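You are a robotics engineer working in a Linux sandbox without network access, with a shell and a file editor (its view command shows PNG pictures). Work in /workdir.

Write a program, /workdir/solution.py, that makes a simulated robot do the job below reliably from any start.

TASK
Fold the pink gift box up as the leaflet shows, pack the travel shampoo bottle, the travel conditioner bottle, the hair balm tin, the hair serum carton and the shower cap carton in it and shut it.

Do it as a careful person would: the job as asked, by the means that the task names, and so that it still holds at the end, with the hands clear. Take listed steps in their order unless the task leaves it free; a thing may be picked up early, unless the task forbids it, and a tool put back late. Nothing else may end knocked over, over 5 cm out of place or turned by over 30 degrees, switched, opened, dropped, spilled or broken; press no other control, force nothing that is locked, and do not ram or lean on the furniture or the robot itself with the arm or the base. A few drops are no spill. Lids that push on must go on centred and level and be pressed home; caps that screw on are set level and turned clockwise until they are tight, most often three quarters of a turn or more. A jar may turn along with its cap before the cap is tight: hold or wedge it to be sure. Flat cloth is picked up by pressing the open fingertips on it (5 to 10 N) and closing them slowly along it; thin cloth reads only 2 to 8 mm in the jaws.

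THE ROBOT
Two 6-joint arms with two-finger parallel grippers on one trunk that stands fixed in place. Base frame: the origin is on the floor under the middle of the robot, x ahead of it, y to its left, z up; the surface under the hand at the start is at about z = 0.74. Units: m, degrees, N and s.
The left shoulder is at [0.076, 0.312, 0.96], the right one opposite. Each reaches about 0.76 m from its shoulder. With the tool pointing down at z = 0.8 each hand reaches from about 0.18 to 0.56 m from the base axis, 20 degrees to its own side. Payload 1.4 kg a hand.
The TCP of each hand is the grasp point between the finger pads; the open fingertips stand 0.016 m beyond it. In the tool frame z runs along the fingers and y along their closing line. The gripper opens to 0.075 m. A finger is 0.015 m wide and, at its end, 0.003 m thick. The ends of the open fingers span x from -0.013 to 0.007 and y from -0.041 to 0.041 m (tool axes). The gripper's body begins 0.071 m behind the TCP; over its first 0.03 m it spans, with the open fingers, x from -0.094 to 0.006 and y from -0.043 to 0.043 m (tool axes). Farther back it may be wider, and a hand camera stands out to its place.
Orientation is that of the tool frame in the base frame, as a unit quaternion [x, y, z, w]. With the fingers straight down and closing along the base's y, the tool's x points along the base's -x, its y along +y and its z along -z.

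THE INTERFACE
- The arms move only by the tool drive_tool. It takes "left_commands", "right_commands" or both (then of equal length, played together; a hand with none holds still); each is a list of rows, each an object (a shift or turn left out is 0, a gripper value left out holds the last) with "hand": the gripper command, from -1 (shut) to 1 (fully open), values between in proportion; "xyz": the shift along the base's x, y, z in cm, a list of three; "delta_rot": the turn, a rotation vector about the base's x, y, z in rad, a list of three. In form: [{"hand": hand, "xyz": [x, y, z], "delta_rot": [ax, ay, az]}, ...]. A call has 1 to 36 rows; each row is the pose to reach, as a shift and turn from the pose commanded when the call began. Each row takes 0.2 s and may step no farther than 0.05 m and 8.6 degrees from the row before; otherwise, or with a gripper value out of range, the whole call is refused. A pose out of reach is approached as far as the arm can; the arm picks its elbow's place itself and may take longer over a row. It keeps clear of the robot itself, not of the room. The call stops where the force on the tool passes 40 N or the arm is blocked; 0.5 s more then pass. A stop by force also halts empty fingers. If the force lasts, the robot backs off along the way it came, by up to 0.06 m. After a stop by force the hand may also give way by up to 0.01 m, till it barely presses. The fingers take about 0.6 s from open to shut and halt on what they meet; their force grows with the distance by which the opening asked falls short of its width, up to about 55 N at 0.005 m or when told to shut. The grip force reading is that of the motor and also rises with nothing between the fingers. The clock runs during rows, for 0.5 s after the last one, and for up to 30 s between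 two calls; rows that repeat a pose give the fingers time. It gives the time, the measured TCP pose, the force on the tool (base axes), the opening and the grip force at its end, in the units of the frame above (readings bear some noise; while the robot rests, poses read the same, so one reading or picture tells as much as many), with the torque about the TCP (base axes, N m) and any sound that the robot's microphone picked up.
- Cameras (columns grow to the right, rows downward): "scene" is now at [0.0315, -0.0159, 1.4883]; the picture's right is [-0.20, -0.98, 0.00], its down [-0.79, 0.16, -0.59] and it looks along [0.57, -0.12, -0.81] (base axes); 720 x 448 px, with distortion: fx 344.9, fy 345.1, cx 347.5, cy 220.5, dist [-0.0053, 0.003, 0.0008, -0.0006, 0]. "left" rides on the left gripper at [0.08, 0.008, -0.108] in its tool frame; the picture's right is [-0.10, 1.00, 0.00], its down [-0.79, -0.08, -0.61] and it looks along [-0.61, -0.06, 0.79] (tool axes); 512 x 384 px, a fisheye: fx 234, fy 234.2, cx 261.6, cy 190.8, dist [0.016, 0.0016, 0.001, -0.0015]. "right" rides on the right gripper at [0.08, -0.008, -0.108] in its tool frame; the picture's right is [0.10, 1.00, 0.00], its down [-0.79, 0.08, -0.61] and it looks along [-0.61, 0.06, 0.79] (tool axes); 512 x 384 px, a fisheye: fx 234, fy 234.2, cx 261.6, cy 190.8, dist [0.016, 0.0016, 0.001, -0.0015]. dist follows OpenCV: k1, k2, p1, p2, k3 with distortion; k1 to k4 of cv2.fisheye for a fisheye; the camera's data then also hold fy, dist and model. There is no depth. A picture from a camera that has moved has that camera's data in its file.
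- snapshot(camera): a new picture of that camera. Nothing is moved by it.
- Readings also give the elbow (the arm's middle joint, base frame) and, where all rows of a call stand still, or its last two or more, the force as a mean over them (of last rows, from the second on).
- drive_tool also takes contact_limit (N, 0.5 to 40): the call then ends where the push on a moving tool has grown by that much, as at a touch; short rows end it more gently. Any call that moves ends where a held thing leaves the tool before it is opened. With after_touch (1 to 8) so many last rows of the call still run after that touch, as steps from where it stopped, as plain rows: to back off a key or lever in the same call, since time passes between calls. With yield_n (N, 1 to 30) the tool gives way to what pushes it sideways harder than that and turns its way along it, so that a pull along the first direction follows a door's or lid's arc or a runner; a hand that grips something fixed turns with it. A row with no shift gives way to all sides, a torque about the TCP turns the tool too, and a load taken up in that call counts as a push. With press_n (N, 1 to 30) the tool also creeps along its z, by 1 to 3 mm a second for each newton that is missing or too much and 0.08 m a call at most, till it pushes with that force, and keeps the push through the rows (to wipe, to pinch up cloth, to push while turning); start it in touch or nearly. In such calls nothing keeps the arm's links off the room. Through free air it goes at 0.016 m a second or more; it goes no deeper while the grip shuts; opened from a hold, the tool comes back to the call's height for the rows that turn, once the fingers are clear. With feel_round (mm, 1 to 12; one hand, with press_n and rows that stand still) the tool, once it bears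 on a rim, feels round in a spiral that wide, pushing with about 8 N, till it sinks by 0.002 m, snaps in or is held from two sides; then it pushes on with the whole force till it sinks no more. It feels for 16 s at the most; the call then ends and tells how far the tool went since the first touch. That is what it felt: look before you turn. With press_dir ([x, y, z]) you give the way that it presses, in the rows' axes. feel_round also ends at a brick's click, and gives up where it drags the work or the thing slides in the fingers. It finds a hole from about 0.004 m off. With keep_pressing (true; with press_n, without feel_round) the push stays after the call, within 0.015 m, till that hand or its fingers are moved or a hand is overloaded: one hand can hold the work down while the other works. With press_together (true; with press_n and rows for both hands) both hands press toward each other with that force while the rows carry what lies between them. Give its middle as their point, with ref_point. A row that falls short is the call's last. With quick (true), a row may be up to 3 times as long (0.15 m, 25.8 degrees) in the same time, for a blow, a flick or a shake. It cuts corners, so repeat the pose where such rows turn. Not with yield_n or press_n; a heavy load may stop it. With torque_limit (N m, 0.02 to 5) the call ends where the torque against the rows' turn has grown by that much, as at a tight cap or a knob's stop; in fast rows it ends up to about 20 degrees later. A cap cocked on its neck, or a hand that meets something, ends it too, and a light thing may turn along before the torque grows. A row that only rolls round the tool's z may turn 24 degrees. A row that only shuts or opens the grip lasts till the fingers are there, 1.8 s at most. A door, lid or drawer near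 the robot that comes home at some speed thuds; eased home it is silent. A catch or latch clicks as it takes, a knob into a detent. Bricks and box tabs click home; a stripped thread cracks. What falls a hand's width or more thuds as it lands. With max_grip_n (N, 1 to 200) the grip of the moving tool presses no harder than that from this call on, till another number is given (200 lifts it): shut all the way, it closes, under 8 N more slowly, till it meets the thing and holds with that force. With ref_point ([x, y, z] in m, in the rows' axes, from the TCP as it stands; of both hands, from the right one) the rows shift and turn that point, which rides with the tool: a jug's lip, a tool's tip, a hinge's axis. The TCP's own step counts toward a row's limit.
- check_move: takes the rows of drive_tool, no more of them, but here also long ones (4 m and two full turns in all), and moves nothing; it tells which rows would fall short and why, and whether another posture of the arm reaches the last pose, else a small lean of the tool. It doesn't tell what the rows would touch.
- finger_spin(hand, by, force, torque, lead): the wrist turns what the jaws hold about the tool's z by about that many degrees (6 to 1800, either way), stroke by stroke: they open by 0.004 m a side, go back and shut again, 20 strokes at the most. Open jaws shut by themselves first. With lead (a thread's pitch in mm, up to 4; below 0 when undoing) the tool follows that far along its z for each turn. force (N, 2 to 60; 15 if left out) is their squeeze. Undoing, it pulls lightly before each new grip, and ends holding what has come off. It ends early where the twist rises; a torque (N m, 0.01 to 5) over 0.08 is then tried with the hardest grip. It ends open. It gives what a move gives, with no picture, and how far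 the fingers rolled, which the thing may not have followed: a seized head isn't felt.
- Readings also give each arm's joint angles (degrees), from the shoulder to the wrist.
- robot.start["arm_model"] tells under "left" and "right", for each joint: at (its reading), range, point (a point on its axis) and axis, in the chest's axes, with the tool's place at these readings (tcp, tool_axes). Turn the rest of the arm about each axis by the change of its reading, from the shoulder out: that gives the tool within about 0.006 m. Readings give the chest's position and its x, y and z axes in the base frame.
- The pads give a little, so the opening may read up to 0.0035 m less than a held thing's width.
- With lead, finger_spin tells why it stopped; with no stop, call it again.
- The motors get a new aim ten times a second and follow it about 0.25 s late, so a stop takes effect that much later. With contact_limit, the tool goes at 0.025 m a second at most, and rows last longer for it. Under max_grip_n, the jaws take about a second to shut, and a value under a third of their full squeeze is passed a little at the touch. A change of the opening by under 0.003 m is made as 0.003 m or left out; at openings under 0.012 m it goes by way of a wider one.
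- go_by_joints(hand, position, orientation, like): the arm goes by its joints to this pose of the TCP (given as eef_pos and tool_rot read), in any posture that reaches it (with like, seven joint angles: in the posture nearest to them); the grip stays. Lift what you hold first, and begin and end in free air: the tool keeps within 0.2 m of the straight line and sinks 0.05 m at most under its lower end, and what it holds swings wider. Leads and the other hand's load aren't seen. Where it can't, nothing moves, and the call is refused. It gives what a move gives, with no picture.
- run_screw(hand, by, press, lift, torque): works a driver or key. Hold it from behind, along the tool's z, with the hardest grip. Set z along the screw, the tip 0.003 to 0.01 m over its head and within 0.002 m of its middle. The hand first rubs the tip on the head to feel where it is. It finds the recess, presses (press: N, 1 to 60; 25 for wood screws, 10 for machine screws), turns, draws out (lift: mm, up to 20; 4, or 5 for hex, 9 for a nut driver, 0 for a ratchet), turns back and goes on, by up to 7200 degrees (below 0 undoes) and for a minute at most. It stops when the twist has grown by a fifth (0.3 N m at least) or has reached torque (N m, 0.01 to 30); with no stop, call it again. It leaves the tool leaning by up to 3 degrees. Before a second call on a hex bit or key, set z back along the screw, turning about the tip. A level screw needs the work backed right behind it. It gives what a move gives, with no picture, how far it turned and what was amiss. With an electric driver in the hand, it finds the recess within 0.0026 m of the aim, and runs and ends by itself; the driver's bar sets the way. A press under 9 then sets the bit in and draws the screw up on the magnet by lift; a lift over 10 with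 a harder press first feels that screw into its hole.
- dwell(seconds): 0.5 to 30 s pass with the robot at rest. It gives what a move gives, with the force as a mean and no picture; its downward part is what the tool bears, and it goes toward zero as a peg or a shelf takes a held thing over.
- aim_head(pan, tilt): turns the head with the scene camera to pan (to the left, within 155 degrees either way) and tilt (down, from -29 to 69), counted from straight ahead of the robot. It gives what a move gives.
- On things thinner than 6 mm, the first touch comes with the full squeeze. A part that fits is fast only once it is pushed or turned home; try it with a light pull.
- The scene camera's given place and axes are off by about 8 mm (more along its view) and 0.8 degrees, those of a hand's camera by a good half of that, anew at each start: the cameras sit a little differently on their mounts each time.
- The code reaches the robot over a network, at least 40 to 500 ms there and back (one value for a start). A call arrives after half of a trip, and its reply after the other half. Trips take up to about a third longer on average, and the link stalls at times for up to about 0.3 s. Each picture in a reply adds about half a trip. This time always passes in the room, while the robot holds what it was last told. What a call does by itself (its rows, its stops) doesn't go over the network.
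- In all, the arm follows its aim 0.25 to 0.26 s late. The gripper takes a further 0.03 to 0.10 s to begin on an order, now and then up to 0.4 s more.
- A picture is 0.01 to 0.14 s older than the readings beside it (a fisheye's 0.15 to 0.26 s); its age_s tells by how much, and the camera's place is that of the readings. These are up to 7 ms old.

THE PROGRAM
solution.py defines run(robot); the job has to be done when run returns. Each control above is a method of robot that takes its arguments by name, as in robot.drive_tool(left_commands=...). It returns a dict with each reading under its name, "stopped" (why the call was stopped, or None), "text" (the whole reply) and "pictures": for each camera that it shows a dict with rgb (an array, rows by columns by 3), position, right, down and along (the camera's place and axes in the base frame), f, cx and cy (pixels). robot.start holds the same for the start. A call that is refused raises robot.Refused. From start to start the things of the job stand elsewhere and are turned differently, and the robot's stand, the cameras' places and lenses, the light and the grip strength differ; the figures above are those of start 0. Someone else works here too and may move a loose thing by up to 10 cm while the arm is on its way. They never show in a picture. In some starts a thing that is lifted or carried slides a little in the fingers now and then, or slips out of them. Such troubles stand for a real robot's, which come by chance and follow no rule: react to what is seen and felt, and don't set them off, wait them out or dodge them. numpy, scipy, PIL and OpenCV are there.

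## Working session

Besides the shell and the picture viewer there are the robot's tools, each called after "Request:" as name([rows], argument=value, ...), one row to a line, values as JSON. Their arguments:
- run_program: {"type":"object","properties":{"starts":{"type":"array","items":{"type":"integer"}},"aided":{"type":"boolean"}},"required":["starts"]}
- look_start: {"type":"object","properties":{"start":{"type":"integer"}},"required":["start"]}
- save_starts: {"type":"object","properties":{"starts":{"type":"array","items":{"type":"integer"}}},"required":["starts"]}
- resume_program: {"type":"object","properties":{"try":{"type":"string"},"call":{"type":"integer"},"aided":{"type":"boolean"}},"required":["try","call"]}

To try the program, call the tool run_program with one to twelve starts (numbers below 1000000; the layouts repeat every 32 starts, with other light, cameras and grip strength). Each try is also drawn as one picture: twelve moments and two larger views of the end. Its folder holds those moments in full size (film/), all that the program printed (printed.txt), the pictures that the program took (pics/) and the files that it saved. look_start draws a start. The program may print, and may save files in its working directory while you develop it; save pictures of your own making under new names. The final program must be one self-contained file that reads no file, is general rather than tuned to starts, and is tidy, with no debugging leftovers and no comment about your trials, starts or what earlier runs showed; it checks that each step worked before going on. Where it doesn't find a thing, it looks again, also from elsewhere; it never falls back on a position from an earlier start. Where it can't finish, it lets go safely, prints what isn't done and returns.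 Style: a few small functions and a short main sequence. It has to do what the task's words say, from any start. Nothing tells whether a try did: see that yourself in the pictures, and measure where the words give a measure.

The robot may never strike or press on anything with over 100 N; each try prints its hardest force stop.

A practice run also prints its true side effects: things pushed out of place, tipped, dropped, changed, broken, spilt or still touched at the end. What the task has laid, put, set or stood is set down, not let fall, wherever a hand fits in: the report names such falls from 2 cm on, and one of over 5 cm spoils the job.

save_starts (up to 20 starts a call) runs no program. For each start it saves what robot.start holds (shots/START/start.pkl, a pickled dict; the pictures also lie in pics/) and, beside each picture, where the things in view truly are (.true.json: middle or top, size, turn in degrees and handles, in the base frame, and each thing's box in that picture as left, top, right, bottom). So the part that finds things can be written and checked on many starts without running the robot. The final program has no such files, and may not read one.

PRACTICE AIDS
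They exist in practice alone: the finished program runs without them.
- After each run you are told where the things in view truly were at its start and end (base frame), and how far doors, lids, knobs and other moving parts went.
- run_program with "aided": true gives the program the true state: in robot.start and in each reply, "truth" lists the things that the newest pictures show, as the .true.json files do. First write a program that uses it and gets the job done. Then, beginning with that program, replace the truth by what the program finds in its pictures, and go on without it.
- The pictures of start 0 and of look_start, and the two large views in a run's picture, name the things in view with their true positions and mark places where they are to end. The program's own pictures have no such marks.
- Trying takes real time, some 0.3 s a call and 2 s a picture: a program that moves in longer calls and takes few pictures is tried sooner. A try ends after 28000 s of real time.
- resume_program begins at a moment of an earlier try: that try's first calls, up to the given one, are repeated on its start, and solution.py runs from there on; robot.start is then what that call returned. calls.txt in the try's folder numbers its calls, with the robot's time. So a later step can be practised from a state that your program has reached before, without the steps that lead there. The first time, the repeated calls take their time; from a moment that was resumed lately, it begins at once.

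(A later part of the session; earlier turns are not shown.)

```bash
cd /workdir && cat src/c_rig.py src/d_items.py
```

```text
# ---------------------------------------------------------------- moving

Waypoint = namedtuple('Waypoint', 'tip axes grip force torque')
WORLD = V(0, 0, 0)                              # a frame on the table, like the box's: x, y and yaw
PLATFORM = V(.19, 0, .89)                       # the upper front edge of what the arms stand on
PARK = {hand: V(.26, .5 * side, .21) for hand, side in SIDE.items()}


def at(tip=None, axes=None, grip=None, force=NONE, torque=NONE):
    """A waypoint: fingertip, tool axes, opening, and what the hand exerts there. None keeps the last."""
    return Waypoint(tip, axes, grip, V(*force), V(*torque))


def shifted(waypoint, by, **changes):
    return waypoint._replace(tip=waypoint.tip + by, **changes)


def placed(frame):
    return V(*frame[:2], TABLE), Rz(frame[2])


class Arm:
    """One arm: its calibration, the pose that it aims at, and the pose that it was told for that."""

    def __init__(self, hand):
        self.side, self.errors, self.sightings = SIDE[hand], np.zeros(22), []
        self.aim, self.told, self.upset = None, None, True

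    def command(self, tip, R, wrench):
        q = joints_for(self.side, tip, R, self.errors, wrench)
        return forward(self.side, np.clip(q, LIMITS[:, 0] + (1, 1, 6, 1, 1, 1), LIMITS[:, 1] - 1))[:2]

    def reaches(self, tip, R):
        """Whether the joints have some room at this pose, and the camera is clear of the robot's platform."""
        q = joints_for(self.side, tip, R, self.errors)
        clear = norm(np.maximum(tip + R @ (.09, 0, -.135) - PLATFORM, 0)[::2]) > .045
        return clear and np.all((q > LIMITS[:, 0] + (8, 8, 24, 6, 8, 8)) & (q < LIMITS[:, 1] - 6))

    def between(self, a, b, t):
        """The aim at the share t of the way from a to b; wide turns go the way the joints do."""
        swing = rotvec(b[1] @ a[1].T)
        qa, qb = [joints_for(self.side, *end[:2], self.errors) for end in (a, b)]
        R = turn(t * swing) @ a[1] if abs(qb - qa).max() < 70 else true_pose(
            self.side, qa + t * (qb - qa), self.errors)[1]
        return a[0] + t * (b[0] - a[0]), R, a[2] + t * (b[2] - a[2])

    def camera(self, q, errors=None):
        """The hand camera's place and axes at these joint readings; without any, on the tool."""
        errors = self.errors if errors is None else errors
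        tip, R = (NONE, np.eye(3)) if q is None else true_pose(self.side, q, errors)
        axes = Rz(self.side * 5.6) @ Ry(-37.7) @ Rz(90)
        return tip + R @ (V(.0798, .0079 * self.side, -.1238) + errors[16:19] / 1000), R @ turn(errors[19:]) @ axes


class Rig:
    """The robot, with what is known of its arms, its scene camera and the box."""

    def __init__(self, robot):
        self.robot, self.reply, self.clicks = robot, dict(robot.start), 0
        self.arms = {hand: Arm(hand) for hand in SIDE}
        self.box, self.folds, self.scene, self.held = WORLD, {}, None, None
        self.packed, self.handled, self.stopped = set(), Counter(), False
        for hand in SIDE:
            self.stay(hand)

    def call(self, control, **arguments):
        reply = getattr(self.robot, control)(**arguments)
        self.reply.update(reply)
        self.clicks += sum(line.count('click') for line in reply['text'].split('\n') if 'heard' in line)
        return reply

    def reading(self, hand):
        R = Rotation.from_quat(self.reply[hand + '_tool_rot']).as_matrix()
        return self.reply[hand + '_eef_pos'] + R @ TIP, R

    def stay(self, hand, told=None):
        """Take the pose at which a hand stands for its aim."""
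        arm, pose = self.arms[hand], self.reading(hand)
        arm.told, arm.upset = told or pose, True
        arm.aim = (*true_pose(arm.side, inverse(arm.side, *pose), arm.errors), np.zeros(6))

    def pose(self, hand, frame=None):
        """Where the fingertips are, and the tool's axes, in a frame (the box's if none is given)."""
        origin, Q = placed(self.box if frame is None else frame)
        tip, R = true_pose(SIDE[hand], inverse(SIDE[hand], *self.reading(hand)), self.arms[hand].errors)
        return Q.T @ (tip - origin), Q.T @ R

    def lag(self, hand):
        """How far the fingertips are from their aim, in the box's axes."""
        origin, Q = placed(self.box)
        return self.pose(hand)[0] - Q.T @ (self.arms[hand].aim[0] - origin)

    def opening(self, hand):
        return self.reply[hand + '_opening']

    def move(self, frame=None, step=.04, swing=8, hold=0, max_grip_n=None, **paths):
        """Take one or both hands through their waypoints. False if they were stopped on the way."""
        origin, Q = placed(self.box if frame is None else frame)
        for hand in paths:
            if self.arms[hand].upset:
                self.settle(hand)
        legs, aims = [], {hand: self.arms[hand].aim for hand in paths}
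        for i in range(max(map(len, paths.values()))):
            points = {hand: path[min(i, len(path) - 1)] for hand, path in paths.items()}
            aims = {hand: (aims[hand][0] if w.tip is None else origin + Q @ w.tip,
                           aims[hand][1] if w.axes is None else Q @ w.axes,
                           np.r_[Q @ w.force, Q @ w.torque]) for hand, w in points.items()}
            legs.append((aims, {hand: w.grip for hand, w in points.items()}))
        for _ in range(4):
            rows = [(i, row, grips) for i, (aims, grips) in enumerate(legs) for row in self.rows(aims, step, swing)]
            pushing = {hand: arm.aim for hand, arm in self.arms.items() if arm.aim[2].any()}
            leg = self.play(rows + rows[-1:] * hold, {'max_grip_n': max_grip_n} if max_grip_n else {})
            self.stopped = leg is not None
            if max_grip_n or 'left the tool' not in (self.reply['stopped'] or ''):
                break
            legs = [({**pushing, **aims}, grips) for aims, grips in legs[leg:]]
        return not self.stopped

    def rows(self, aims, step, swing):
        """The poses to tell the arms on the way to new aims, in steps that they accept."""
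        arms = {hand: self.arms[hand] for hand in aims}
        count = max(max(norm(aims[h][0] - arm.aim[0]) / step, norm(rotvec(aims[h][1] @ arm.aim[1].T)) / swing,
                        norm(arm.command(*aims[h])[0] - arm.command(*arm.aim)[0]) / step / 2,
                        norm((aims[h][2] - arm.aim[2])[:3]) / 6)
                    for h, arm in arms.items())
        count = max(1, int(np.ceil(count - 1e-6)))
        way = {h: [arm.command(*arm.between(arm.aim, aims[h], t)) for t in np.linspace(0, 1, count + 1)[1:]]
               for h, arm in arms.items()}
        for hand, arm in arms.items():
            arm.aim = aims[hand]
        return [dict(zip(way, poses)) for poses in zip(*way.values())]

    def play(self, rows, options):
        """Send the rows. Gives the number of the leg in which a call was stopped, else None."""
        sent = [(0, {hand: self.arms[hand].told for hand in rows[0][1]}, {})]
        for leg, poses, grips in rows:
            last = sent[-1][1]
            turns = {h: rotvec(R @ last[h][1].T) for h, (_, R) in poses.items()}
            parts = 1 + int(max(max(norm(poses[h][0] - last[h][0]) / .046, norm(turns[h]) / 8.4) for h in poses))
            sent += [(leg, {h: (last[h][0] + t * (poses[h][0] - last[h][0]), turn(t * turns[h]) @ last[h][1])
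                            for h in poses}, grips) for t in np.linspace(0, 1, parts + 1)[1:]]
        for batch in (sent[i:i + 36] for i in range(1, len(sent), 36)):
            commands = {hand + '_commands': [self.row(hand, *poses[hand], grips.get(hand)) for _, poses, grips in batch]
                        for hand in batch[0][1]}
            reply = self.call('drive_tool', **commands, **options)
            halt = re.search(r'(?:stopped in|the arm can:) row (\d+)', reply['stopped'] or reply['text'])
            leg, poses, _ = batch[:int(halt[1]) if halt else None][-1]
            for hand in SIDE:
                if reply['stopped']:
                    self.stay(hand)
                elif f'{hand} hand out of reach' in reply['text']:
                    self.stay(hand, poses.get(hand))
                elif hand in poses:
                    self.arms[hand].told = poses[hand]
            if halt or reply['stopped']:
                return leg
        return None

    def row(self, hand, tip, R, grip):
        tip0, R0 = self.arms[hand].told
        row = {'xyz': list(100 * (tip - tip0 - (R - R0) @ TIP)), 'delta_rot': list(np.radians(rotvec(R @ R0.T)))}
        return row if grip is None else {**row, 'hand': float(np.clip(2 * grip / OPEN - 1, -1, 1))}

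    def set_grip(self, hand, opening, force=None):
        """Open or shut a hand in place."""
        wrench = placed(self.box)[1].T @ self.arms[hand].aim[2].reshape(2, 3).T
        self.move(**{hand: [at(None, None, opening, *wrench.T)]}, hold=1, max_grip_n=force)

    def settle(self, hand):
        """Tell a hand its pose outright, which clears any offset that a stop has left."""
        arm = self.arms[hand]
        tip, R = arm.command(*arm.aim)
        try:
            self.call('go_by_joints', hand=hand, position=list(tip - R @ TIP),
                      orientation=list(Rotation.from_matrix(R).as_quat()))
            arm.told, arm.upset = (tip, R), False
        except self.robot.Refused:
            pass

    def leaning(self, hand, tip, axes):
        """These tool axes, leant toward the arm's foot as little as lets it reach the tip (table frame)."""
        inward = foot(SIDE[hand]) - tip
        leans = sorted(range(-20, 61, 4), key=abs)
        tilts = [turn(np.cross(Z, inward) / norm(inward[:2]) * lean) @ axes for lean in leans]
        return next((R for R in tilts if self.arms[hand].reaches(tip + TABLE * Z, R)), axes)

    def travel(self, hand, to, frame=None, clear=.1, hold=0):
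        """Go to a waypoint, at least this high on the way."""
        origin, Q = placed(self.box if frame is None else frame)
        here, R = self.pose(hand, WORLD)
        tip, axes = origin - TABLE * Z + Q @ to.tip, Q @ to.axes
        way = [at(V(*p[:2], clear), self.leaning(hand, V(*p[:2], clear), M), grip)
               for p, M, grip in ((here, R, None), (tip, axes, to.grip)) if p[2] < clear - .02]
        return self.move(WORLD, hold=hold, **{hand: way + [at(tip, axes, to.grip)]})

    def withdraw(self, hand, by=.06 * Z, grip=None):
        """Stop pushing and move off from wherever the fingertips have got to."""
        here, R = self.pose(hand)
        self.move(step=.02, **{hand: [at(here, R, grip), at(here + by / 5), at(here + by)]})

    def park(self, hand, clear=.1):
        """Take a hand out of the way and out of the scene camera's view of the table."""
        if norm(self.pose(hand, WORLD)[0] - PARK[hand]) > .04:
            axes = self.leaning(hand, PARK[hand], down(180 + 30 * SIDE[hand]))
            self.travel(hand, at(PARK[hand], axes, OPEN), WORLD, clear)

    def readings_of(self, hand, picture):
        """The joint readings at which a hand's picture was taken."""
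        (place, axes), (offset, mount) = camera_pose(picture), self.arms[hand].camera(None, np.zeros(22))
        R = Rotation.from_matrix(axes @ mount.T).as_matrix()
        return inverse(SIDE[hand], place - R @ offset, R)

    def view(self, camera='scene'):
        picture = self.call('snapshot', camera=camera)['pictures'][camera]
        if camera == 'scene':
            return View(picture, self.scene)
        return View(picture, self.arms[camera].camera(self.readings_of(camera, picture)))


# ---------------------------------------------------------------- calibrating the arms on the flat blank

LIKELY = np.r_[np.zeros(14), .8, 1, np.zeros(6)]
DOUBT = np.r_[[2.2] * 6, 1, 1, .1, [10] * 3, .2, .3, .5, 1, [4] * 3, [.5] * 3]


def weight(fit, lever, play):
    """Whitening for a camera pose: the fit's own doubt, plus play (m, degrees) at a lever's end."""
    G = np.block([[np.eye(3), np.cross(np.eye(3), lever).T * np.radians(1)], [np.zeros((3, 3)), np.eye(3)]])
    doubt = 4 * np.linalg.inv(fit.information + np.diag(np.repeat((100, .01), 3)))
    return np.linalg.inv(np.linalg.cholesky(doubt + G @ np.diag(np.repeat(play, 3) ** 2) @ G.T))


def solve_errors(arm):
    """The arm's errors that agree best with all that its camera has seen."""
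    def misfit(x):
        parts = [x]
        for q, place, axes, W in arm.sightings:
            p, R = arm.camera(q, LIKELY + x * DOUBT)
            r = W @ np.r_[p - place, rotvec(R @ axes.T)]
            parts.append(r / (1 + r @ r / 30) ** .4)
        return np.concatenate(parts)

    arm.errors = LIKELY + DOUBT * least_squares(misfit, (arm.errors - LIKELY) / DOUBT, max_nfev=8).x


def sight(rig, hand, play):
    """Learn from one picture of the blank, and at first of the fingers too. True if the blank was made out."""
    arm, view = rig.arms[hand], rig.view(hand)
    q = rig.readings_of(hand, view.lens)
    fit = refit_camera(view, box_cues(view), box_shape(rig.box, {}), (.02, 3), (40, 25, 12, 6, 3, 3))
    if fit.count > 60:
        arm.sightings.append((q, view.place, view.axes, weight(fit, view.place - rig.arms[hand].aim[0], play)))
    if len(arm.sightings) < 7:
        view.place, view.axes = arm.camera(None)
        cues = -view.light, view.kind['dark'], view.kind['bright']
        fingers = refit_camera(view, cues, finger_shape(), (.008, .25), (20, 12, 6, 3, 3))
        if fingers.count > 50:
            arm.sightings.append((None, view.place, view.axes, weight(fingers, view.place, (.0005, 1))))
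    solve_errors(arm)
    arm.aim = (*true_pose(arm.side, inverse(arm.side, *arm.told), arm.errors), np.zeros(6))
    return fit.count > 60


def survey(rig):
    """Find the flat blank with both hands out of the way, and correct the scene camera's pose by it."""
    for _ in range(3):
        for hand in SIDE:
            rig.park(hand)
        view = rig.view()
        pose = find_blank(view)
        if pose is not None:
            refit_camera(view, box_cues(view), box_shape(pose, {}), (.008, .8), (4, 3, 2))
            rig.box, rig.scene = pose, (view.place, view.axes)
            return view
    raise Stuck('the flat box is not in view')


def calibrate(rig, hand, poses, play):
    """Look at the blank from several poses; again if it was moved meanwhile or seldom made out."""
    arm = rig.arms[hand]
    for _ in range(3):
        before, box, seen = list(arm.sightings), rig.box, 0
        for tip, axes in poses(rig, hand):
            rig.travel(hand, at(tip, rig.leaning(hand, tip, axes), OPEN), WORLD, clear=.05, hold=2)
            seen += sight(rig, hand, play)
        survey(rig)
        if seen >= 3 and norm((rig.box - box) * (1, 1, .004)) < .005:
            return
        arm.sightings = before
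    raise Stuck(f'the {hand} arm could not be calibrated')


def recentre(rig):
    """A shift that both arms share is mostly the scene camera's own: take it out of everything."""
    shift = .6 * np.mean([arm.errors[9:12] for arm in rig.arms.values()], 0) * (1, 1, 0) / 1000
    rig.box, rig.scene = rig.box - shift, (rig.scene[0] - shift, rig.scene[1])
    for arm in rig.arms.values():
        arm.errors[9:12] -= 1000 * shift
        arm.aim = (arm.aim[0] - shift, *arm.aim[1:])
        arm.sightings = [(q, place - shift * (q is not None), *rest) for q, place, *rest in arm.sightings]


def round_about(rig, hand):
    """High poses that look at the blank wherever it lies."""
    middle = rig.box[:2] + Rz(rig.box[2])[:2, :2] @ (0, -.07)
    if hand == 'left':
        spots = [(.3, .02, .16, 20), (.42, -.02, .12, -20), (.52, .04, .14, 0), (.48, .2, .16, 15), (.3, .22, .17, -10)]
    else:
        spots = [(*(np.minimum(middle, (.48, 1)) + d[:2]), *d[2:]) for d in (
            (-.12, -.03, .16, 0), (-.06, .12, .12, 10), (.02, .05, .14, 40), (-.04, -.12, .12, -10))]
    for x, y, z, aside in spots:
        home = heading(foot(SIDE[hand])[:2] - (x, y))
        away = (x, y) - middle
        azimuth = home + np.clip(wrap(heading(away) + aside - home), -85, 85)
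        yield V(max(x, .3), y, z), down(azimuth, *(away * 35))


def as_at_work(rig, hand):
    """Poses over the blank like those in which a hand will work on it."""
    origin, Q = placed(rig.box)
    for x, y, z, *posture in {
        'left': [(-.03, .06, .09, 180, -12, 0), (-.09, .07, .08, 235, 8, 18), (.05, .08, .1, 225, -27, 22),
                 (0, .16, .07, 180, 0, 22), (0, .08, .13, 140, -15, 10), (-.02, .17, .09, 100, 0, 15),
                 (-.11, .06, .07, 90, 0, 5)],
        'right': [(0, -.2, .08, 180, 0, 35), (-.02, -.3, .07, 180, 0, -35), (-.09, -.08, .08, 270, 0, -20),
                  (.08, -.12, .08, 270, 0, 0), (.08, -.02, .15, 290, -10, -25), (.03, -.08, .17, 180, -15, -35),
                  (-.08, -.11, .07, 125, 5, 0), (.06, -.05, .1, 90, 0, -20), (.1, -.05, .07, 90, 5, 0)]}[hand]:
        yield origin - TABLE * Z + Q @ (x, y, z), Q @ down(*posture)


# ---------------------------------------------------------------- handling the items (left hand)

GRASP_HIGH, CARRY_HIGH, ITEM_GRIP = .009, .078, 25
TABLE_TOP = grid((.15, .85), (-.2, .55), .004)


def in_the_way(name, pose):
    corners = V(*centred(ITEMS[name].length, ITEMS[name].width)) @ Rz(pose[2])[:2, :2].T + pose[:2]
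    return any(x < .63 and y < .13 for x, y in corners)


def distance(places):
    return norm(places[..., :2] - foot(1)[:2], axis=-1)


def look_for(rig, names):
    """Where the items lie, and the table's bare places: from the scene camera, and if need be from the hand's."""
    rig.park('left')
    view = rig.view()
    found = find_items(view)
    bare = cv2.medianBlur(np.uint8(view.from_above(view.kind['table'], TABLE_TOP, TABLE + .01) > .5), 3)
    for x, y in ((.35, .28), (.5, .25), (.5, .05), (.33, .05)):
        if any(name not in found for name in names):
            tip = V(x, y, .17)
            axes = rig.leaning('left', tip, down(heading(foot(1) - tip)))
            rig.travel('left', at(tip, axes, OPEN), WORLD, hold=4)
            found = {**find_items(rig.view('left')), **found}
    return found, bare


def free_spot(name, bare):
    """A clear place on the table for an item, out of the box's way and in easy reach."""
    item, (x, y) = ITEMS[name], np.moveaxis(TABLE_TOP, 2, 0)
    for margins in ((.06, .035), (.04, .02), (.025, .01)):
        clear = cv2.erode(bare, np.ones(np.int32((V(item.width, item.length) + margins) / .004)), borderValue=0)
        good = (clear > 0) & (x > .3) & (x < .53) & (y > .145 + item.length / 2) & (y < .4)
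        if good.any():
            return V(*TABLE_TOP[good][(y + x / 2)[good].argmin()], -90)
    raise Stuck(f'there is no room to lay the {name} aside')


def drag_goal(pose, bare):
    """The place in easy reach to which an item can be slid by the shortest and clearest way."""
    room = cv2.distanceTransform(bare, cv2.DIST_L2, 3) * .004
    x, y = np.moveaxis(TABLE_TOP, 2, 0)
    goals = TABLE_TOP[(distance(TABLE_TOP) < .46) & (x > .38) & (y > 0) & (y < .33)
                      & (norm(TABLE_TOP - pose[:2], axis=2) > .025)]
    tight = np.maximum(.06 - sample(room, (np.linspace(pose[:2], goals, 12) - TABLE_TOP[0, 0])[..., ::-1] / .004), 0)
    return goals[(norm(goals - pose[:2], axis=1) + 4 * tight.mean(0) + 4 * tight[-1]).argmin()]


def grasp_axes(rig, name, pose, place):
    """Tool axes that take an item across its width and can lay it at the place; None if there are none."""
    def reached(spot, azimuth, lean):
        return all(rig.arms['left'].reaches(V(*spot[:2], TABLE + high), Rz(azimuth) @ down(0, lean))
                   for high in (GRASP_HIGH, CARRY_HIGH))

    home = heading(foot(1)[:2] - pose[:2])
    along = home + wrap(pose[2] - home, 180)
    azimuths = along, along - np.sign(along - home) * 180
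    if ITEMS[name].colour == 'white':
        azimuths = place[2] + 180, home, home + 45, home - 45
    for lean, azimuth in itertools.product((0, 6, 12, 18, 24), azimuths):
        if reached(pose, azimuth, lean) and reached(place, place[2] + 180, lean):
            return Rz(azimuth) @ down(0, lean)
    return None


def reaching(rig, spot, high, force=NONE):
    """The shut left hand over a spot, its camera to one side so that it can lean far."""
    axes = rig.leaning('left', V(*spot, .045), down(heading(foot(1)[:2] - spot) - 85))
    return at(V(*spot, high), axes, 0, force)


def slide_item(rig, name, pose, goal):
    """Slide an item toward the goal with the fingertips on its top. They creep, so they start at its far edge."""
    item, way = ITEMS[name], (goal - pose[:2]) / norm(goal - pose[:2])
    along, across = abs(Rz(-pose[2])[:2, :2] @ way) + 1e-6
    half = min(item.length / along * (.7 if len(item.labels) > 1 else 1), item.width / across, item.length) / 2
    behind = min(.005 if item.colour == 'white' else half - .011, .722 - distance(pose))
    stroke = min(max(3.5 * (behind + half - .012), .03), 1.15 * norm(goal - pose[:2]))
    start = pose[:2] - behind * way
    rig.move(WORLD, step=.015, left=[reaching(rig, start, high) for high in (.07, .055, .04, .028)]
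             + [reaching(rig, start, .02, -4 * Z)])
    if abs(rig.lag('left')[2]) > .009:
        stroke = 0
    else:
        rig.move(WORLD, step=.01, left=[reaching(rig, start + d * way, .02, (*1.5 * way, -4))
                                        for d in np.linspace(0, stroke, 4)])
    rig.withdraw('left', .04 * Z)
    return pose + (*.85 * stroke * way, 0)


def holds(rig, name):
    return -.006 < rig.opening('left') - ITEMS[name].width < .004


def pick(rig, name, pose, bare, place, margin=.024):
    """Take an item, once two looks agree on its pose, and lift it. Gives the tool's lean, or None without the item."""
    bare = bare | (norm(TABLE_TOP - pose[:2], axis=2) < ITEMS[name].length / 2 + .02)
    for _ in range(15):
        axes = grasp_axes(rig, name, pose, place)
        nearer = foot(1)[:2] + (pose[:2] - foot(1)[:2]) * min(1, .66 / distance(pose))
        over = reaching(rig, nearer, CARRY_HIGH) if axes is None else at(V(*pose[:2], CARRY_HIGH), axes)
        rig.travel('left', over._replace(grip=OPEN), WORLD, CARRY_HIGH, hold=4)
        last, pose = pose, find_items(rig.view('left'), pose[:2], .14).get(name)
        if pose is None:
            return None
        if axes is None and norm(pose[:2] - last[:2]) < .025:
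            pose = slide_item(rig, name, pose, drag_goal(pose, bare))
        elif norm(pose[:2] - last[:2]) < .006:
            twist = wrap(pose[2] - last[2], 180) * (ITEMS[name].colour != 'white')
            return grasp(rig, name, pose, Rz(twist) @ axes, min(ITEMS[name].width + margin, OPEN))
    return None


def grasp(rig, name, pose, axes, opening):
    rig.move(WORLD, step=.02, hold=2, left=[at(V(*pose[:2], high), axes, opening) for high in (.05, .03, GRASP_HIGH)])
    rig.set_grip('left', 0, ITEM_GRIP)
    if holds(rig, name) and rig.move(WORLD, left=[at(V(*pose[:2], CARRY_HIGH))], step=.025, max_grip_n=ITEM_GRIP):
        if holds(rig, name):
            return -np.degrees(np.arcsin(axes[2, 0]))
    let_go(rig, name, opening - ITEMS[name].width)
    return None


def let_go(rig, name, margin):
    rig.set_grip('left', max(ITEMS[name].width, rig.opening('left')) + margin, 200)
    here = rig.pose('left', WORLD)[0]
    rig.move(WORLD, left=[at(V(*here[:2], max(here[2], CARRY_HIGH)))], step=.025)


def put(rig, name, place, lean, floor=0, margin=.02):
    """Set the held item down at a place, or just beside if it meets something. False if it was lost on the way."""
    def moved(tip, step):
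        way = [at(tip, down(180, -lean))]
        return holds(rig, name) and rig.move(place, step, hold=2, max_grip_n=ITEM_GRIP, left=way)

    for x, y in ((0, 0), (0, 0), (0, .006), (0, -.006), (-.006, 0), (.005, 0), (0, 0)):
        lowered = moved(V(x, y, CARRY_HIGH), .03) and moved(V(x, y, floor + GRASP_HIGH), .015)
        if lowered and rig.lag('left')[2] < .009:
            break
    carried = holds(rig, name)
    let_go(rig, name, margin)
    return carried


def make_room(rig):
    """Lay aside the items that lie where the box will be folded."""
    for _ in range(10):
        found, bare = look_for(rig, ITEMS)
        names = [name for name in found if in_the_way(name, found[name])]
        if not names:
            return True
        name = min(names, key=lambda name: distance(found[name]))
        spot = free_spot(name, bare)
        lean = pick(rig, name, found[name], bare, spot)
        if lean is not None:
            put(rig, name, spot, lean)
    return False


def is_inside(rig, pose):
    return np.all(abs(Rz(-rig.box[2])[:2, :2] @ (pose[:2] - rig.box[:2])) < .08)


def place_for(rig, name):
    return rig.box + Rz(rig.box[2]) @ (*ITEMS[name].place, 0)


def is_packed(rig, name, pose):
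    """Whether an item is at its place, where the lid's wings and flap pass it, or inside and past setting right."""
    off = abs(Rz(-rig.box[2]) @ (pose - place_for(rig, name)))
    return np.all(off[:2] < (.0075, .01)) or (is_inside(rig, pose) and rig.handled[name] > 3)


def pack(rig):
    """Put the items at their places in the open box: first any that lie askew in it, then the nearest."""
    for _ in range(12):
        found, bare = look_for(rig, set(ITEMS) - rig.packed)
        locate(rig)
        loose = [name for name in found if not is_packed(rig, name, found[name])]
        rig.packed = rig.packed.union(found).difference(loose)
        if not loose:
            return len(rig.packed) == len(ITEMS)
        name = min(loose, key=lambda name: distance(found[name]) - is_inside(rig, found[name]))
        rig.handled[name] += 1
        lean = pick(rig, name, found[name], bare, place_for(rig, name), .011 if is_inside(rig, found[name]) else .024)
        if lean is not None:
            locate(rig)
            if put(rig, name, place_for(rig, name), lean, 2 * HALF, .005):
                rig.packed.add(name)
    return False
```

```bash
cd /workdir && cat src/e_hold.py src/f_fold.py
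```

```text
# ---------------------------------------------------------------- finding, holding and moving the box

FLAT_PLACE = V(.393, -.115, -4)                 # where both hands reach all round the blank
LID_PLACE = V(.475, -.01, -28)                  # where the right hand can roll both wings
PACKING_PLACE = V(.395, -.015, -6)              # where the left hand reaches all of the box's floor

Grip = namedtuple('Grip', 'hand tip axes thickness press')
GRIPS = {'far side': Grip('right', V(SIDE_X, -.055, .004), down(90, 0, -15), .003, 18),
         'near side': Grip('right', V(-SIDE_X, -.06, .004), down(270, 0, -20), .003, 18),
         'front': Grip('left', V(-.035, EAR_Y, .026), down(180, -12), .009, 12)}


def near(pose, other, within=.012):
    return norm(pose[:2] - other[:2]) < within and abs(pose[2] - other[2]) < 300 * within


def locate(rig, *names):
    """Measure where the box stands and how far the named panels are folded. True if it had not moved much."""
    before = rig.box
    rig.box, angles = measure_box(rig.view(), rig.box, rig.folds, names)
    rig.folds.update(angles)
    return near(rig.box, before, .02)


def recognise(rig, *states):
    """Take the one of these sets of folds that suits the picture best, and give its number."""
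    view, states = rig.view(), [{**rig.folds, **state} for state in states]
    poses = [measure_box(view, rig.box, state, ())[0] for state in states]
    best = np.argmax([view.match(box_shape(*guess)) for guess in zip(poses, states)])
    rig.box, rig.folds = poses[best], states[best]
    return best


def slide_blank(rig):
    """Slide the flat blank under the fingertips toward where it is folded."""
    spots = {'left': V(-.02, .13, 2 * HALF), 'right': V(0, -.2, 2 * HALF)}
    start, goal = rig.box, FLAT_PLACE
    origin, Q = placed(start)
    if distance(origin + Q @ spots['left']) > .6:
        nearest = min(points[:, 0].min() for points, _ in box_shape(start, {}))
        spots, goal = {'right': V(-.03, -.05, 2 * HALF)}, V(max(goal[0], start[0] + .23 - nearest), goal[1], start[2])
    frames = [placed(start + t * (goal - start)) for t in np.linspace(0, 1.15, 5)]
    paths = {}
    for hand, spot in spots.items():
        tips = [origin + Q @ spot - TABLE * Z for origin, Q in frames]
        pull = 4.4 * (tips[-1] - tips[0]) / (norm(tips[-1] - tips[0]) + .002) - 8 * Z
        axes = [rig.leaning(hand, tip + .04 * Z, down(180 - 70 * SIDE[hand], 0, 12 * SIDE[hand])) for tip in tips]
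        paths[hand] = [at(tip, R, 0, pull) for tip, R in zip(tips, axes)]
        rig.travel(hand, shifted(paths[hand][0], .03 * Z, force=NONE), WORLD, clear=.06)
    if locate(rig):
        rig.move(WORLD, step=.01, **{hand: [shifted(way[0], .006 * Z, force=NONE), way[0]._replace(force=-8 * Z), *way]
                                     for hand, way in paths.items()})
        rig.move(WORLD, step=.005, **{hand: [shifted(way[-1], (way[-1].tip - rig.pose(hand, WORLD)[0]) * (1, 1, 0))]
                                      for hand, way in paths.items()})
        ends = {hand: rig.pose(hand, WORLD)[0] for hand in paths}
        rig.move(WORLD, step=.015, **{hand: [at(end, force=-4 * Z), at(end + .03 * Z)] for hand, end in ends.items()})
        rig.box = goal
        locate(rig)


def lay_out(rig, within=.012):
    for tries in range(6):
        if near(rig.box, FLAT_PLACE, within + .001 * tries):
            return True
        slide_blank(rig)
    return False


def holding(rig, force=NONE, pitch=0, up=0):
    """The waypoint of the hand that holds the box, with the box pitched about the crease that it rests on."""
    origin, Q = placed(rig.box)
    _, tip, axes = rig.held
    pivot = Y * (BACK_Y if pitch > 0 else FRONT_Y + HALF)
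    return at(pivot + Rx(pitch) @ (Q.T @ (tip - origin) + up * Z - pivot), Rx(pitch) @ Q.T @ axes, None, force)


def release(rig):
    """Let go of the box, if it is held."""
    if rig.held:
        hand, loose = GRIPS[rig.held[0]].hand, holding(rig)
        rig.move(**{hand: [loose]})
        rig.set_grip(hand, .035)
        rig.move(**{hand: [shifted(loose, .075 * Z)]})
        rig.held = None


def pinches(rig, wall):
    return abs(rig.opening(GRIPS[wall].hand) - GRIPS[wall].thickness) < .6 * GRIPS[wall].thickness + .0005


def take(rig, wall, place):
    """Hold the box down by a wall, at this place."""
    hand, tip, axes, _, press = GRIPS[wall]
    for _ in range(5):
        if rig.held and rig.held[0] == wall and pinches(rig, wall):
            if near(rig.box, place):
                return
            carry(rig, place)
            continue
        release(rig)
        rig.travel(hand, at(tip + .07 * Z, axes, .038), clear=.08)
        if locate(rig):
            rig.move(step=.03, **{hand: [at(tip + up * Z, axes) for up in (.07, .008, .002)] + [at(tip, force=-3 * Z)]})
            rig.set_grip(hand, 0)
            rig.move(**{hand: [at(force=-press * Z)]})
            rig.held = (wall, *rig.arms[hand].aim[:2])
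            locate(rig)
    raise Stuck(f'the box could not be taken by its {wall}')


def carry(rig, place):
    wall, lifted, level = rig.held[0], holding(rig, up=.004), holding(rig)
    hand = GRIPS[wall].hand
    rig.move(**{hand: [level, lifted]})
    rig.box = place
    rig.move(step=.025, swing=5, **{hand: [lifted, level, level._replace(force=-GRIPS[wall].press * Z)]})
    rig.held = (wall, *rig.arms[hand].aim[:2])
    locate(rig)


def jaw(axes, way):
    """The line along which the fingers close, pointing this way."""
    return axes[:, 1] * np.sign(axes[:, 1] @ way)


def touching(point, lever, axes, grip, force):
    """The waypoint at which a spot of a finger, this far from the fingertips' middle, pushes at a point."""
    return at(point - lever, axes, grip, force, np.cross(lever, force))


def strayed(rig, hand, limit=.025):
    """Whether a pushing hand was stopped or has run away from its aim, as it does when it slips off."""
    return rig.stopped or norm(rig.lag(hand)) > limit


def stand_back(rig):
    """Let go of the box, and take the hands up and apart."""
    release(rig)
    low = {hand: rig.pose(hand, WORLD) for hand in SIDE if rig.pose(hand, WORLD)[0][2] < .15}
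    for up, apart in ((0, 0), (.05, 0), (.05, .06)) if low else ():
        rig.move(WORLD, step=.02,
                 **{hand: [at(tip + (0, apart * SIDE[hand], up), R)] for hand, (tip, R) in low.items()})
    for hand in SIDE:
        rig.park(hand)


# ---------------------------------------------------------------- folding
# The card springs back by over a third, so a crease that has to stay is bent far past its angle.

EDGE = SIDE_X + SIDE_HIGH
SIDE_PUSH = {1: (-.05, .376), -1: (.04, -.3)}   # y of the push on each side, and its slant toward the holder


def outer_pad(s, lean, x, z, push=0, lift=0, press=0, grip=OPEN, up=0):
    """The outer pad at a side's edge. It pushes inward and lifts, while the inner fingertip presses down."""
    (y, slant), axes = SIDE_PUSH[s], down(90, s * lean)
    across = jaw(axes, s * X) * grip / 2
    w = touching(V(s * x, y, z), across - up * axes[:, 2], axes, grip, V(-s * push, push * slant, lift))
    return w._replace(force=w.force - press * Z, torque=w.torque + np.cross(across, press * Z))


def raise_side(rig, hand, s, held, up):
    """Stand up a side whose edge lies against the pad, and bend it over. True if it was bent far enough."""
    def at_edge(angle, lean, push, press=0, grip=OPEN):
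        high = SIDE_HIGH * sin(angle) - .001 - .003 * (angle > 40)
        return outer_pad(s, lean, SIDE_X + SIDE_HIGH * cos(angle), high, push, 0, press, grip, up)

    def on_face(angle, push):
        x, z = SIDE_X + radius * cos(angle) + HALF * sin(angle), HALF + radius * sin(angle) - HALF * cos(angle)
        return outer_pad(s, 0, x, z, push * sin(angle), push * cos(angle), grip=.05)

    def reached():
        tip, axes = rig.pose(hand)
        x, _, z = (tip + jaw(axes, s * X) * rig.opening(hand) / 2) * (s, 1, 1) - (SIDE_X, 0, HALF)
        return heading((x, z)), np.hypot(x, z)

    other, more = OTHER[hand], 0
    rig.move(swing=4, **{other: [held(8)], hand: [at_edge(25, -3, 8, 2), at_edge(38, -12, 9, 3)]})
    for angle, lean, push in ((52, -12, 8.5), (66, -8, 8), (80, -3, 7), (95, 0, 6)):
        if strayed(rig, hand, .035):
            return False
        waypoint = at_edge(angle, lean, push + more, grip=OPEN - (angle - 52) / 1800)
        rig.move(step=.008, **{other: [held(push + more)], hand: [waypoint]})
        behind = s * rig.lag(hand)[0]
        if angle > 60 and behind > .011:
            rig.move(step=.012, **{other: [held(5), held(2), held(0)],
                                   hand: [at_edge(35, -10, 6), at_edge(22, -3, 2), outer_pad(s, 0, EDGE + .01, .015)]})
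            return False
        more = np.clip(more + 120 * behind, -2, 4)
    push, radius = 6 + more, np.clip(reached()[1] - .004, .024, .035)
    for angle in (110, 128, 149, 149, 149):
        if strayed(rig, hand, .03):
            return False
        rig.move(step=.008, hold=8 * (angle == 149), **{other: [held(push * sin(angle))], hand: [on_face(angle, push)]})
        short = angle - reached()[0]
        push = np.clip(push + (1.7 + .09 * short if angle < 149 else .3 * short), 3, 14)
    away = [outer_pad(s, 0, SIDE_X + .018, high, grip=.05) for high in (.04, .075)]
    rig.move(step=.015, **{other: [held(2), held(0)],
                           hand: [on_face(130, .5 * push), on_face(110, .2 * push), on_face(90, 0), *away]})
    return short < 15


def lever_blank(rig, held):
    """Lift the far edge while the near side is held down. That bends the near crease, and the far edge stays up."""
    def pad(x, z, *forces, lean=5):
        return outer_pad(1, lean, x, z, *forces, grip=.06)

    def arc(angle, lift):
        span = EDGE + SIDE_X
        return pad(span * cos(angle) - SIDE_X, span * sin(angle), 8 * cos(angle) + sin(angle),
                   cos(angle) - 8 * sin(angle) + lift, lean=5 - angle / 2.7)

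    for _ in range(4):
        rig.move(step=.03, right=[pad(EDGE + .008, high) for high in (.04, .008, .003)] + [pad(EDGE + .008, 0, 0, -3)])
        rig.move(step=.006, left=[held(0), held(8)], right=[pad(EDGE, 0, 3, -3), pad(EDGE, 0, 8, -3)])
        rig.move(hold=5, left=[held(5.6)], right=[arc(angle, 2.5) for angle in np.linspace(7.5, 45, 6)])
        if not strayed(rig, 'right'):
            rig.move(left=[held(push) for push in (6, 7, 8)], right=[arc(angle, 0) for angle in np.linspace(37, 12, 4)])
            if not strayed(rig, 'right'):
                rig.move(step=.015, left=[held(0)], right=[pad(.136, .048, lean=2)])
                rig.folds['near side'] = 7
                return
        x, _, z = rig.pose('right')[0]
        rig.move(left=[held(0)], right=[pad(x + .06, z + .02, lean=-5), pad(EDGE + .015, .06)])


def side_stands(rig, s):
    rig.folds[f'{NAME[s]} side'] = 82
    locate(rig, f'{NAME[s]} side')
    return rig.folds[f'{NAME[s]} side'] > 60


def fold_far_side(rig):
    def held(push):
        return at(spot, force=(push / 2, -push * SIDE_PUSH[1][1] / 2, -23))

    spot = V(-.125, .05, .003)
    if not near(rig.box, FLAT_PLACE, .025):
        lay_out(rig)
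    rig.travel('left', at(spot + .04 * Z, down(90, 0, 5), 0), clear=.07)
    rig.travel('right', outer_pad(1, 5, EDGE + .012, .05, grip=.06), clear=.07)
    if not locate(rig):
        return False
    rig.move(step=.03, left=[at(spot + .04 * Z), at(spot + .008 * Z), at()]
             + [at(spot, force=-press * Z) for press in (3, 8, 13, 18, 22)])
    if 'near side' not in rig.folds:
        lever_blank(rig, held)
    rig.move(step=.015, right=[outer_pad(1, lean, EDGE + .012, z) for lean, z in ((4, .045), (12, .02), (12, .002))])
    rig.move(step=.006, left=[held(0), held(7)], right=[outer_pad(1, 12, EDGE - .002, .003, push) for push in (3, 7)])
    raised = raise_side(rig, 'right', 1, held, .016)
    if raised:
        rig.move(step=.01, left=[at(spot), at(spot + .03 * Z)])
    return raised and side_stands(rig, 1)


def fold_near_side(rig):
    def held(push):
        return holding(rig, (-push / 2, -push * SIDE_PUSH[-1][1] / 2, -20))

    take(rig, 'far side', FLAT_PLACE)
    rig.folds['far side'] = 89
    rig.travel('left', outer_pad(-1, 2, EDGE + .01, .04), clear=.05)
    rig.move(step=.03, left=[outer_pad(-1, 2, EDGE + .01, high) for high in (.02, .01, .003)]
             + [outer_pad(-1, 2, EDGE + .01, 0, 0, -3)])
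    rig.move(step=.006, right=[held(0), held(8)],
             left=[outer_pad(-1, 2, EDGE - .002, .001, push, -2) for push in (3, 8)])
    return raise_side(rig, 'left', -1, held, .013) and side_stands(rig, -1)


def sweep_ear(rig, hand, s, end, axes, most=152):
    """Sweep an ear round with the shut fingers, up to the angle most. True if it got there."""
    corners = V(*[(x, y * half, -high) for high, half, xs in ((0, .003, (.006, -.006)), (.02, .0066, (.006, -.0236)))
                  for x in xs for y in (1, -1)]) @ axes.T

    def outward(angle):
        return V(s * cos(angle), end * sin(angle), 0)

    def on_ear(angle, push=0, gap=0, up=0):
        along, out = outward(angle + 90), outward(angle)
        contact = corners[np.argsort(corners @ out)[:3]].mean(0)
        return at(V(s * (SIDE_X + .002), end * EAR_Y, .024 + up) + along * (.04 - contact @ along)
                  + out * (HALF + gap - (corners @ out).min()), axes, 0, -push * out)

    name, more = f"{NAME[s]} {'front' if end > 0 else 'back'} ear", 0
    rig.travel(hand, on_ear(0, gap=.02, up=.05), clear=.08)
    rig.move(**{hand: [on_ear(0, gap=.02)]})
    rig.move(step=.02, **{hand: [on_ear(angle, .8 + angle / 120) for angle in np.linspace(0, most - 17, 7)]})
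    for _ in range(3):
        bent = rig.move(hold=6, **{hand: [on_ear(most, 2.1 + more)]})
        short = rig.lag(hand) @ outward(most)
        more = np.clip(more + 120 * short, -1.5, 3)
    rig.move(step=.02, **{hand: [on_ear(most - 17, 1), *map(on_ear, (115, 95, 75)), on_ear(70, gap=.005, up=.05)]})
    rig.folds[name] = 90
    locate(rig, name)
    return bent and short < .008 and rig.folds[name] > 60


def fold_far_front_ear(rig):
    take(rig, 'far side', FLAT_PLACE)
    rig.move(left=[at(V(-.06, .14, .09), down(90)), at(V(-.02, .14, .09), down(225, -27, 22))])
    return sweep_ear(rig, 'left', 1, 1, down(225, -27, 22), 138)


def fold_near_front_ear(rig):
    take(rig, 'near side', FLAT_PLACE)
    rig.folds.update({'far side': 82, 'near side': 89})
    return sweep_ear(rig, 'left', -1, 1, down(235, 8, 18), 146)


def on_inner_wall(front, roll, radius, lean, grip, force, up=0):
    """The leading finger on the inner wall's outer face, with the front wall and the roll at these angles."""
    def way(angle):
        return V(0, cos(angle), sin(angle))

    point = (V(0, FRONT_Y, HALF) + WALL * way(front) + .0068 * way(front + roll / 2) + radius * way(front + roll)
             - HALF * way(front + roll + 90))
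    axes = down(180, 0, lean)
    lever = -jaw(axes, Y) * (grip / 2 + (.003 + .19 * up) * (up > 0)) - up * axes[:, 2]
    return touching(point, lever, axes, grip, V(0, *force))


def lift_front_wall(rig):
    """Tip the box to get a finger under the inner wall's edge, and stand the front wall up."""
    def at_edge(front, roll, force):
        return on_inner_wall(front, roll, .0465, 22, 0, force, .017)

    rig.move(step=.025, right=[holding(rig), holding(rig, pitch=7, up=.003)],
             left=[at(V(0, .15, .09), down(180, 0, 22), 0), at(V(0, .21, .06)), at(V(0, .21, .012))])
    rig.move(step=.008, left=[at_edge(13, 4, (-2, 0)), at_edge(13, 4, (-3, 0))])
    rig.move(left=[at_edge(13, 6, (-3, 1))], right=[holding(rig), holding(rig, (0, 2, -18))])
    rig.move(step=.012, left=[at_edge(30, 20, (-3, 1)), at_edge(50, 30, (-3, 0))])
    for stage in ((70, 36, .034, 22, 0, (-3, -1)), (88, 45, .034, 22, .04, (-2.5, -3)),
                  (90, 72, .034, 22, .06, (-1.5, -5)), (90, 100, .034, 22, .06, (-1, -6))):
        rig.move(step=.01, left=[on_inner_wall(*stage)])


def roll_front_wall(rig):
    """Roll the inner wall over the ears; where one of them holds it up, ease off and come again."""
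    for _ in range(3):
        rig.move(step=.01, left=[on_inner_wall(90, 130, .036, 18, .044, (-1, -7))])
        rig.move(step=.01, left=[on_inner_wall(90, 150, .038, 8, .034, (-2, -8))])
        if rig.lag('left')[2] < .014:
            break
        rig.move(step=.01, left=[on_inner_wall(90, roll, .034, 22, .05, (-1.5, -press))
                                 for roll, press in ((100, 4), (75, 3))])
    rig.move(step=.01, left=[on_inner_wall(90, 155, .04, 0, .028, (-3, -8))])


def seat_front_wall(rig):
    """Pinch the rolled wall and stroke its inner layer down into the slots. False if it is not in the jaws."""
    def on_wall(*force):
        return at(V(0, EAR_Y, max(rig.pose('left')[0][2], .01)), down(180), 0, force)

    rig.move(hold=4, left=[on_wall(0, -2, 3)])
    rolled = pinches(rig, 'front')
    if rolled and rig.clicks < 2:
        rig.move(left=[on_wall(0, -1, -18)])
        rig.move(hold=4, left=[on_wall(0, -1, -18)], max_grip_n=12)
    rig.move(left=[on_wall(0, 0, 0)], max_grip_n=12)
    rig.set_grip('left', .03, 200)
    rig.move(left=[at(V(0, EAR_Y, .072), down(180, -8))])
    return rolled


def press_front_wall(rig, y):
    """Press on the wall's top, for the inner wall's two tabs to click home."""
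    top = V(.02, y, .054)
    rig.move(step=.02, left=[at(top + .02 * Z, down(150, -10, 2), .01), at(top + .006 * Z), at(top, force=-3 * Z)])
    rig.move(left=[at(top, force=-13 * Z)])
    rig.move(left=[at(top), at(top + .025 * Z), at(V(0, EAR_Y, .08), down(180, -12), .038)])


def fold_front_wall(rig):
    flat, sprung, standing = [dict(front=angle, top=roll, inner=roll) for angle, roll in ((0, 0), (52, 56), (90, 90))]
    take(rig, 'near side', FLAT_PLACE)
    state = recognise(rig, flat, sprung, standing) if 'front' in rig.folds else 0
    if state == 0:
        lift_front_wall(rig)
    elif state == 1:
        rig.travel('left', at(V(0, .135, .052), down(180, 0, 35), OPEN))
        rig.move(step=.01, left=[at(V(0, .058, .054), force=-3 * Y), on_inner_wall(90, 113, .034, 22, .044, (-3, -4))])
    else:
        rig.travel('left', at(V(0, EAR_Y, .08), down(180, -12), .038), clear=.08)
    if state < 2:
        rig.clicks = 0
        roll_front_wall(rig)
    rig.folds.update(standing)
    for tries, y in enumerate((.079, .079, .073, .085)):
        if tries or state == 2:
            rig.move(step=.02, left=[at(V(0, EAR_Y, .02), down(180))])
        if not seat_front_wall(rig):
            break
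        if rig.clicks < 2:
            press_front_wall(rig, y)
        if rig.clicks >= 2:
            rig.folds.update({name: 90 for name in PANELS if 'side' in name or 'front' in name})
            return True
    rig.folds.update(sprung)
    return False


def fold_back_ear(rig, s):
    if rig.held and rig.held[0] != 'front':
        release(rig)
        rig.move(right=[at(V(-.09, -.12, .1), down(200, 0, -10))])
    take(rig, 'front', FLAT_PLACE)
    return sweep_ear(rig, 'right', s, -1, down(125, 5, 0) if s < 0 else down(108, 2, -26))


def on_lid(back, lid, along):
    """A point of the lid's outer face with the back wall and the lid at these angles, the ways in and along."""
    def way(angle):
        return V(0, -cos(angle), sin(angle))

    inward, ahead = way(back + lid + 90), way(back + lid)
    return V(0, BACK_Y, HALF) + WALL * way(back) + along * ahead - HALF * inward, inward, ahead


def behind_lid(back, lid, lean, push=0, thrust=0, up=0, along=.167, gap=0):
    """The shut fingers behind the lid. They push across it, and thrust along it toward its crease."""
    point, inward, ahead = on_lid(back, lid, along)
    axes = down(180, -110 * max(point[2] - .03, 0), lean)
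    lever = jaw(axes, Y) * (.003 + .22 * up) - up * axes[:, 2]
    return touching(point - .02 * X - gap * inward, lever, axes, 0, push * inward - thrust * ahead)


def raise_back_wall(rig):
    """Tip the box to get a finger under the flap's edge, and stand the back wall and the lid up."""
    def at_edge(back, lid, *forces):
        return behind_lid(back, lid, -35, *forces, up=.058, along=LID + FLAP)

    take(rig, 'front', FLAT_PLACE)
    rig.move(left=[holding(rig), holding(rig, pitch=-17, up=.002)],
             right=[at(V(0, -.3, .13), down(180, 0, -30), 0), at(V(-.02, -.36, .13), down(180, -6, -35)),
                    at(V(-.02, -.355, .025))])
    rig.move(step=.012, right=[at_edge(13, 8, 0, 1.5), at_edge(13, 8, 0, 2.2)])
    rig.move(left=[holding(rig), holding(rig, (0, -1, -12))], right=[at_edge(13, 8, .6, 2.2)])
    rig.move(step=.025, hold=3, right=[at_edge(25, 15, .7, 2), at_edge(43, 24, .8, .8),
                                       behind_lid(58, 30, -32, 1, along=.14), behind_lid(70, 35, -27, 1.1, along=.138)])
    rig.move(step=.025, right=[behind_lid(52, 24, -48, .3, along=.135), behind_lid(52, 24, -48, .4, along=.07),
                               behind_lid(55, 20, -48, 1, along=.005)])
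    rig.move(step=.02, hold=12, right=[behind_lid(72, 18, -38, 3, along=0), behind_lid(92, 15, -22, 5, along=-.008)])
    rig.move(right=[behind_lid(75, 15, -36, along=0), behind_lid(55, 18, -48, along=.01),
                    behind_lid(45, 20, -48, along=.05, gap=.02), behind_lid(45, 20, -40, along=.22, gap=.03),
                    at(V(0, -.28, .24), down(180, -18, -35))])
    rig.folds.update(back=39, lid=13)
    locate(rig, 'back', 'lid')
    return 25 < rig.folds['back'] < 60 and -5 < rig.folds['lid'] < 40


def roll_wing(rig, s):
    """Pinch a wing of the standing lid from above and roll it over."""
    def on_wing(angle, grip, along=.124, bend=0, back=45, lid=17):
        point, inward, ahead = on_lid(back, lid, along)
        out = s * X * cos(angle) + inward * sin(angle)
        return at(point + HALF * inward + s * WING_X * X + .033 * out,
                  down(180 + angle if s > 0 else -angle, 0, back + lid - 90), grip, torque=s * bend * ahead)

    take(rig, 'front', LID_PLACE)
    rig.move(right=[at(on_wing(0, 0, .24).tip * (0, 1, 1), down(250 - 50 * s, -5, -28), OPEN), on_wing(0, OPEN, .23)])
    locate(rig, 'back', 'lid')
    rest = dict(back=rig.folds['back'] + 3, lid=rig.folds['lid'] + 2)
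    rig.move(right=[on_wing(0, OPEN, along, **rest) for along in (.2, .124)])
    rig.move(right=[on_wing(0, 0), at(), at()])
    pinched = rig.opening('right') > .001
    rig.move(hold=3, right=[on_wing(angle, 0, bend=.06 + angle / 700) for angle in np.linspace(21, 126, 6)])
    rig.move(right=[on_wing(96, 0, bend=.1), on_wing(68, 0)])
    rig.set_grip('right', .04)
    rig.move(right=[on_wing(68, .04, .22)])
    rig.folds[f'{NAME[s]} wing'] = 65 * pinched
    return pinched


def on_tab(crease, inward, azimuth, angle, lean=None, grip=0, push=0, press=0, bend=0, up=0):
    """The outer fingertip on the outer face of a tab of the lid, which lies flat; the tab is bent by the angle."""
    axis, lean = np.cross(Z, inward), angle - 90 if lean is None else lean
    into = inward * sin(angle) + Z * cos(angle)
    point = V(*crease, HALF + up) + .03 * (Z * sin(angle) - inward * cos(angle)) - HALF * into
    lever = (Z * sin(lean) - inward * cos(lean)) * max(grip, 2 * HALF) / 2
    w = touching(point, lever, turn(axis * lean) @ down(azimuth), grip, push * inward - press * Z)
    return w._replace(torque=w.torque + bend * axis)


def fold_flap(rig):
    """Pinch the flap, lay the lid flat by it and lean it over. It keeps a spring that later holds the box shut."""
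    def on_flap(back, lid, flap, grip, radius=.029, bend=0):
        point, inward, _ = on_lid(back, lid, LID)
        angle = back + lid + flap
        return at(point + HALF * inward + V(-.035, -radius * cos(angle), radius * sin(angle)),
                  down(180, 0, angle - 90), grip, torque=-bend * X)

    tab = partial(on_tab, (-.035, BACK_Y - WALL - LID), Y, 180)
    take(rig, 'front', LID_PLACE)
    rig.move(right=[at(on_flap(39, 13, 0, 0, .09).tip, down(240, 0, -35), OPEN), on_flap(39, 13, 0, OPEN, .08)])
    locate(rig, 'back', 'lid')
    rest = rig.folds['back'], rig.folds['lid'], 0
    rig.move(right=[on_flap(*rest, OPEN, .08), on_flap(*rest, OPEN)])
    rig.set_grip('right', 0)
    if rig.opening('right') < .001:
        rig.move(right=[on_flap(*rest, OPEN), on_flap(*rest, OPEN, .09)])
        return False
    rig.move(step=.025, right=[on_flap(30, 8, 30, 0, bend=.1), on_flap(18, 3, 65, 0, bend=.15),
                               on_flap(6, 0, 100, 0, bend=.2)])
    rig.folds.update(back=0, lid=4, flap=66)
    rig.move(step=.01, hold=2, right=[tab(108, bend=.2, up=.005)]
             + [tab(angle, press=5, bend=.25) for angle in (118, 127)])
    rig.move(right=[tab(100, press=3, bend=.1), tab(84, press=1)])
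    rig.set_grip('right', .04)
    rig.move(right=[tab(78, -4, up=.06)._replace(grip=.04)])
    locate(rig, 'back', 'lid')
    return True


def crease_wing(rig, s):
    """Press a wing flat onto the lid, so that it springs back no farther than square."""
    tab = partial(on_tab, (s * WING_X, -.22), -s * X, 270)
    take(rig, 'front', LID_PLACE)
    over, around = [tab(72, 3 * s - 8, up=up)._replace(grip=.05) for up in (.07, .002)]
    rig.travel('right', over, clear=.08)
    if not locate(rig):
        return False
    rig.move(step=.03, right=[over, around, tab(76, 3 * s - 8, up=.002), at(), at(), tab(90, press=4, bend=.1)])
    if rig.opening('right') > .001:
        rig.move(step=.02, right=[tab(angle, press=5, bend=.25) for angle in (115, 128, 140)])
    if rig.opening('right') < .001 or strayed(rig, 'right', .015):
        rig.withdraw('right', grip=.05)
        return False
    rig.move(step=.01, swing=5, right=[tab(142, 48, .008, 5, 9), tab(146, 40, .014, 5.5, 10)])
    more, give = 0, -.007 * s * X
    for *stage, push, press in ((155, 28, .019, 5.5, 11.5), (168, 12, .022, 3.5, 13), (178, 0, .024, 1.5, 20)):
        rig.move(step=.01, swing=5, hold=8 * (press > 15), right=[shifted(tab(*stage, push + more, press), give)])
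        outward = s * rig.lag('right')[0]
        more = np.clip(more + 120 * outward, -1, 3)
    flat = rig.lag('right')[2] < .006 and -.009 < outward < .016
    rig.move(step=.012, right=[tab(160, 10, .03, 2, 6), tab(135, 10, .04, 2, 2), tab(110, 5, .04, 1), tab(95, 0, .04),
                               tab(90, 0, .04, up=.06)])
    rig.folds[f'{NAME[s]} wing'] = 94 if flat else 76
    return flat
```

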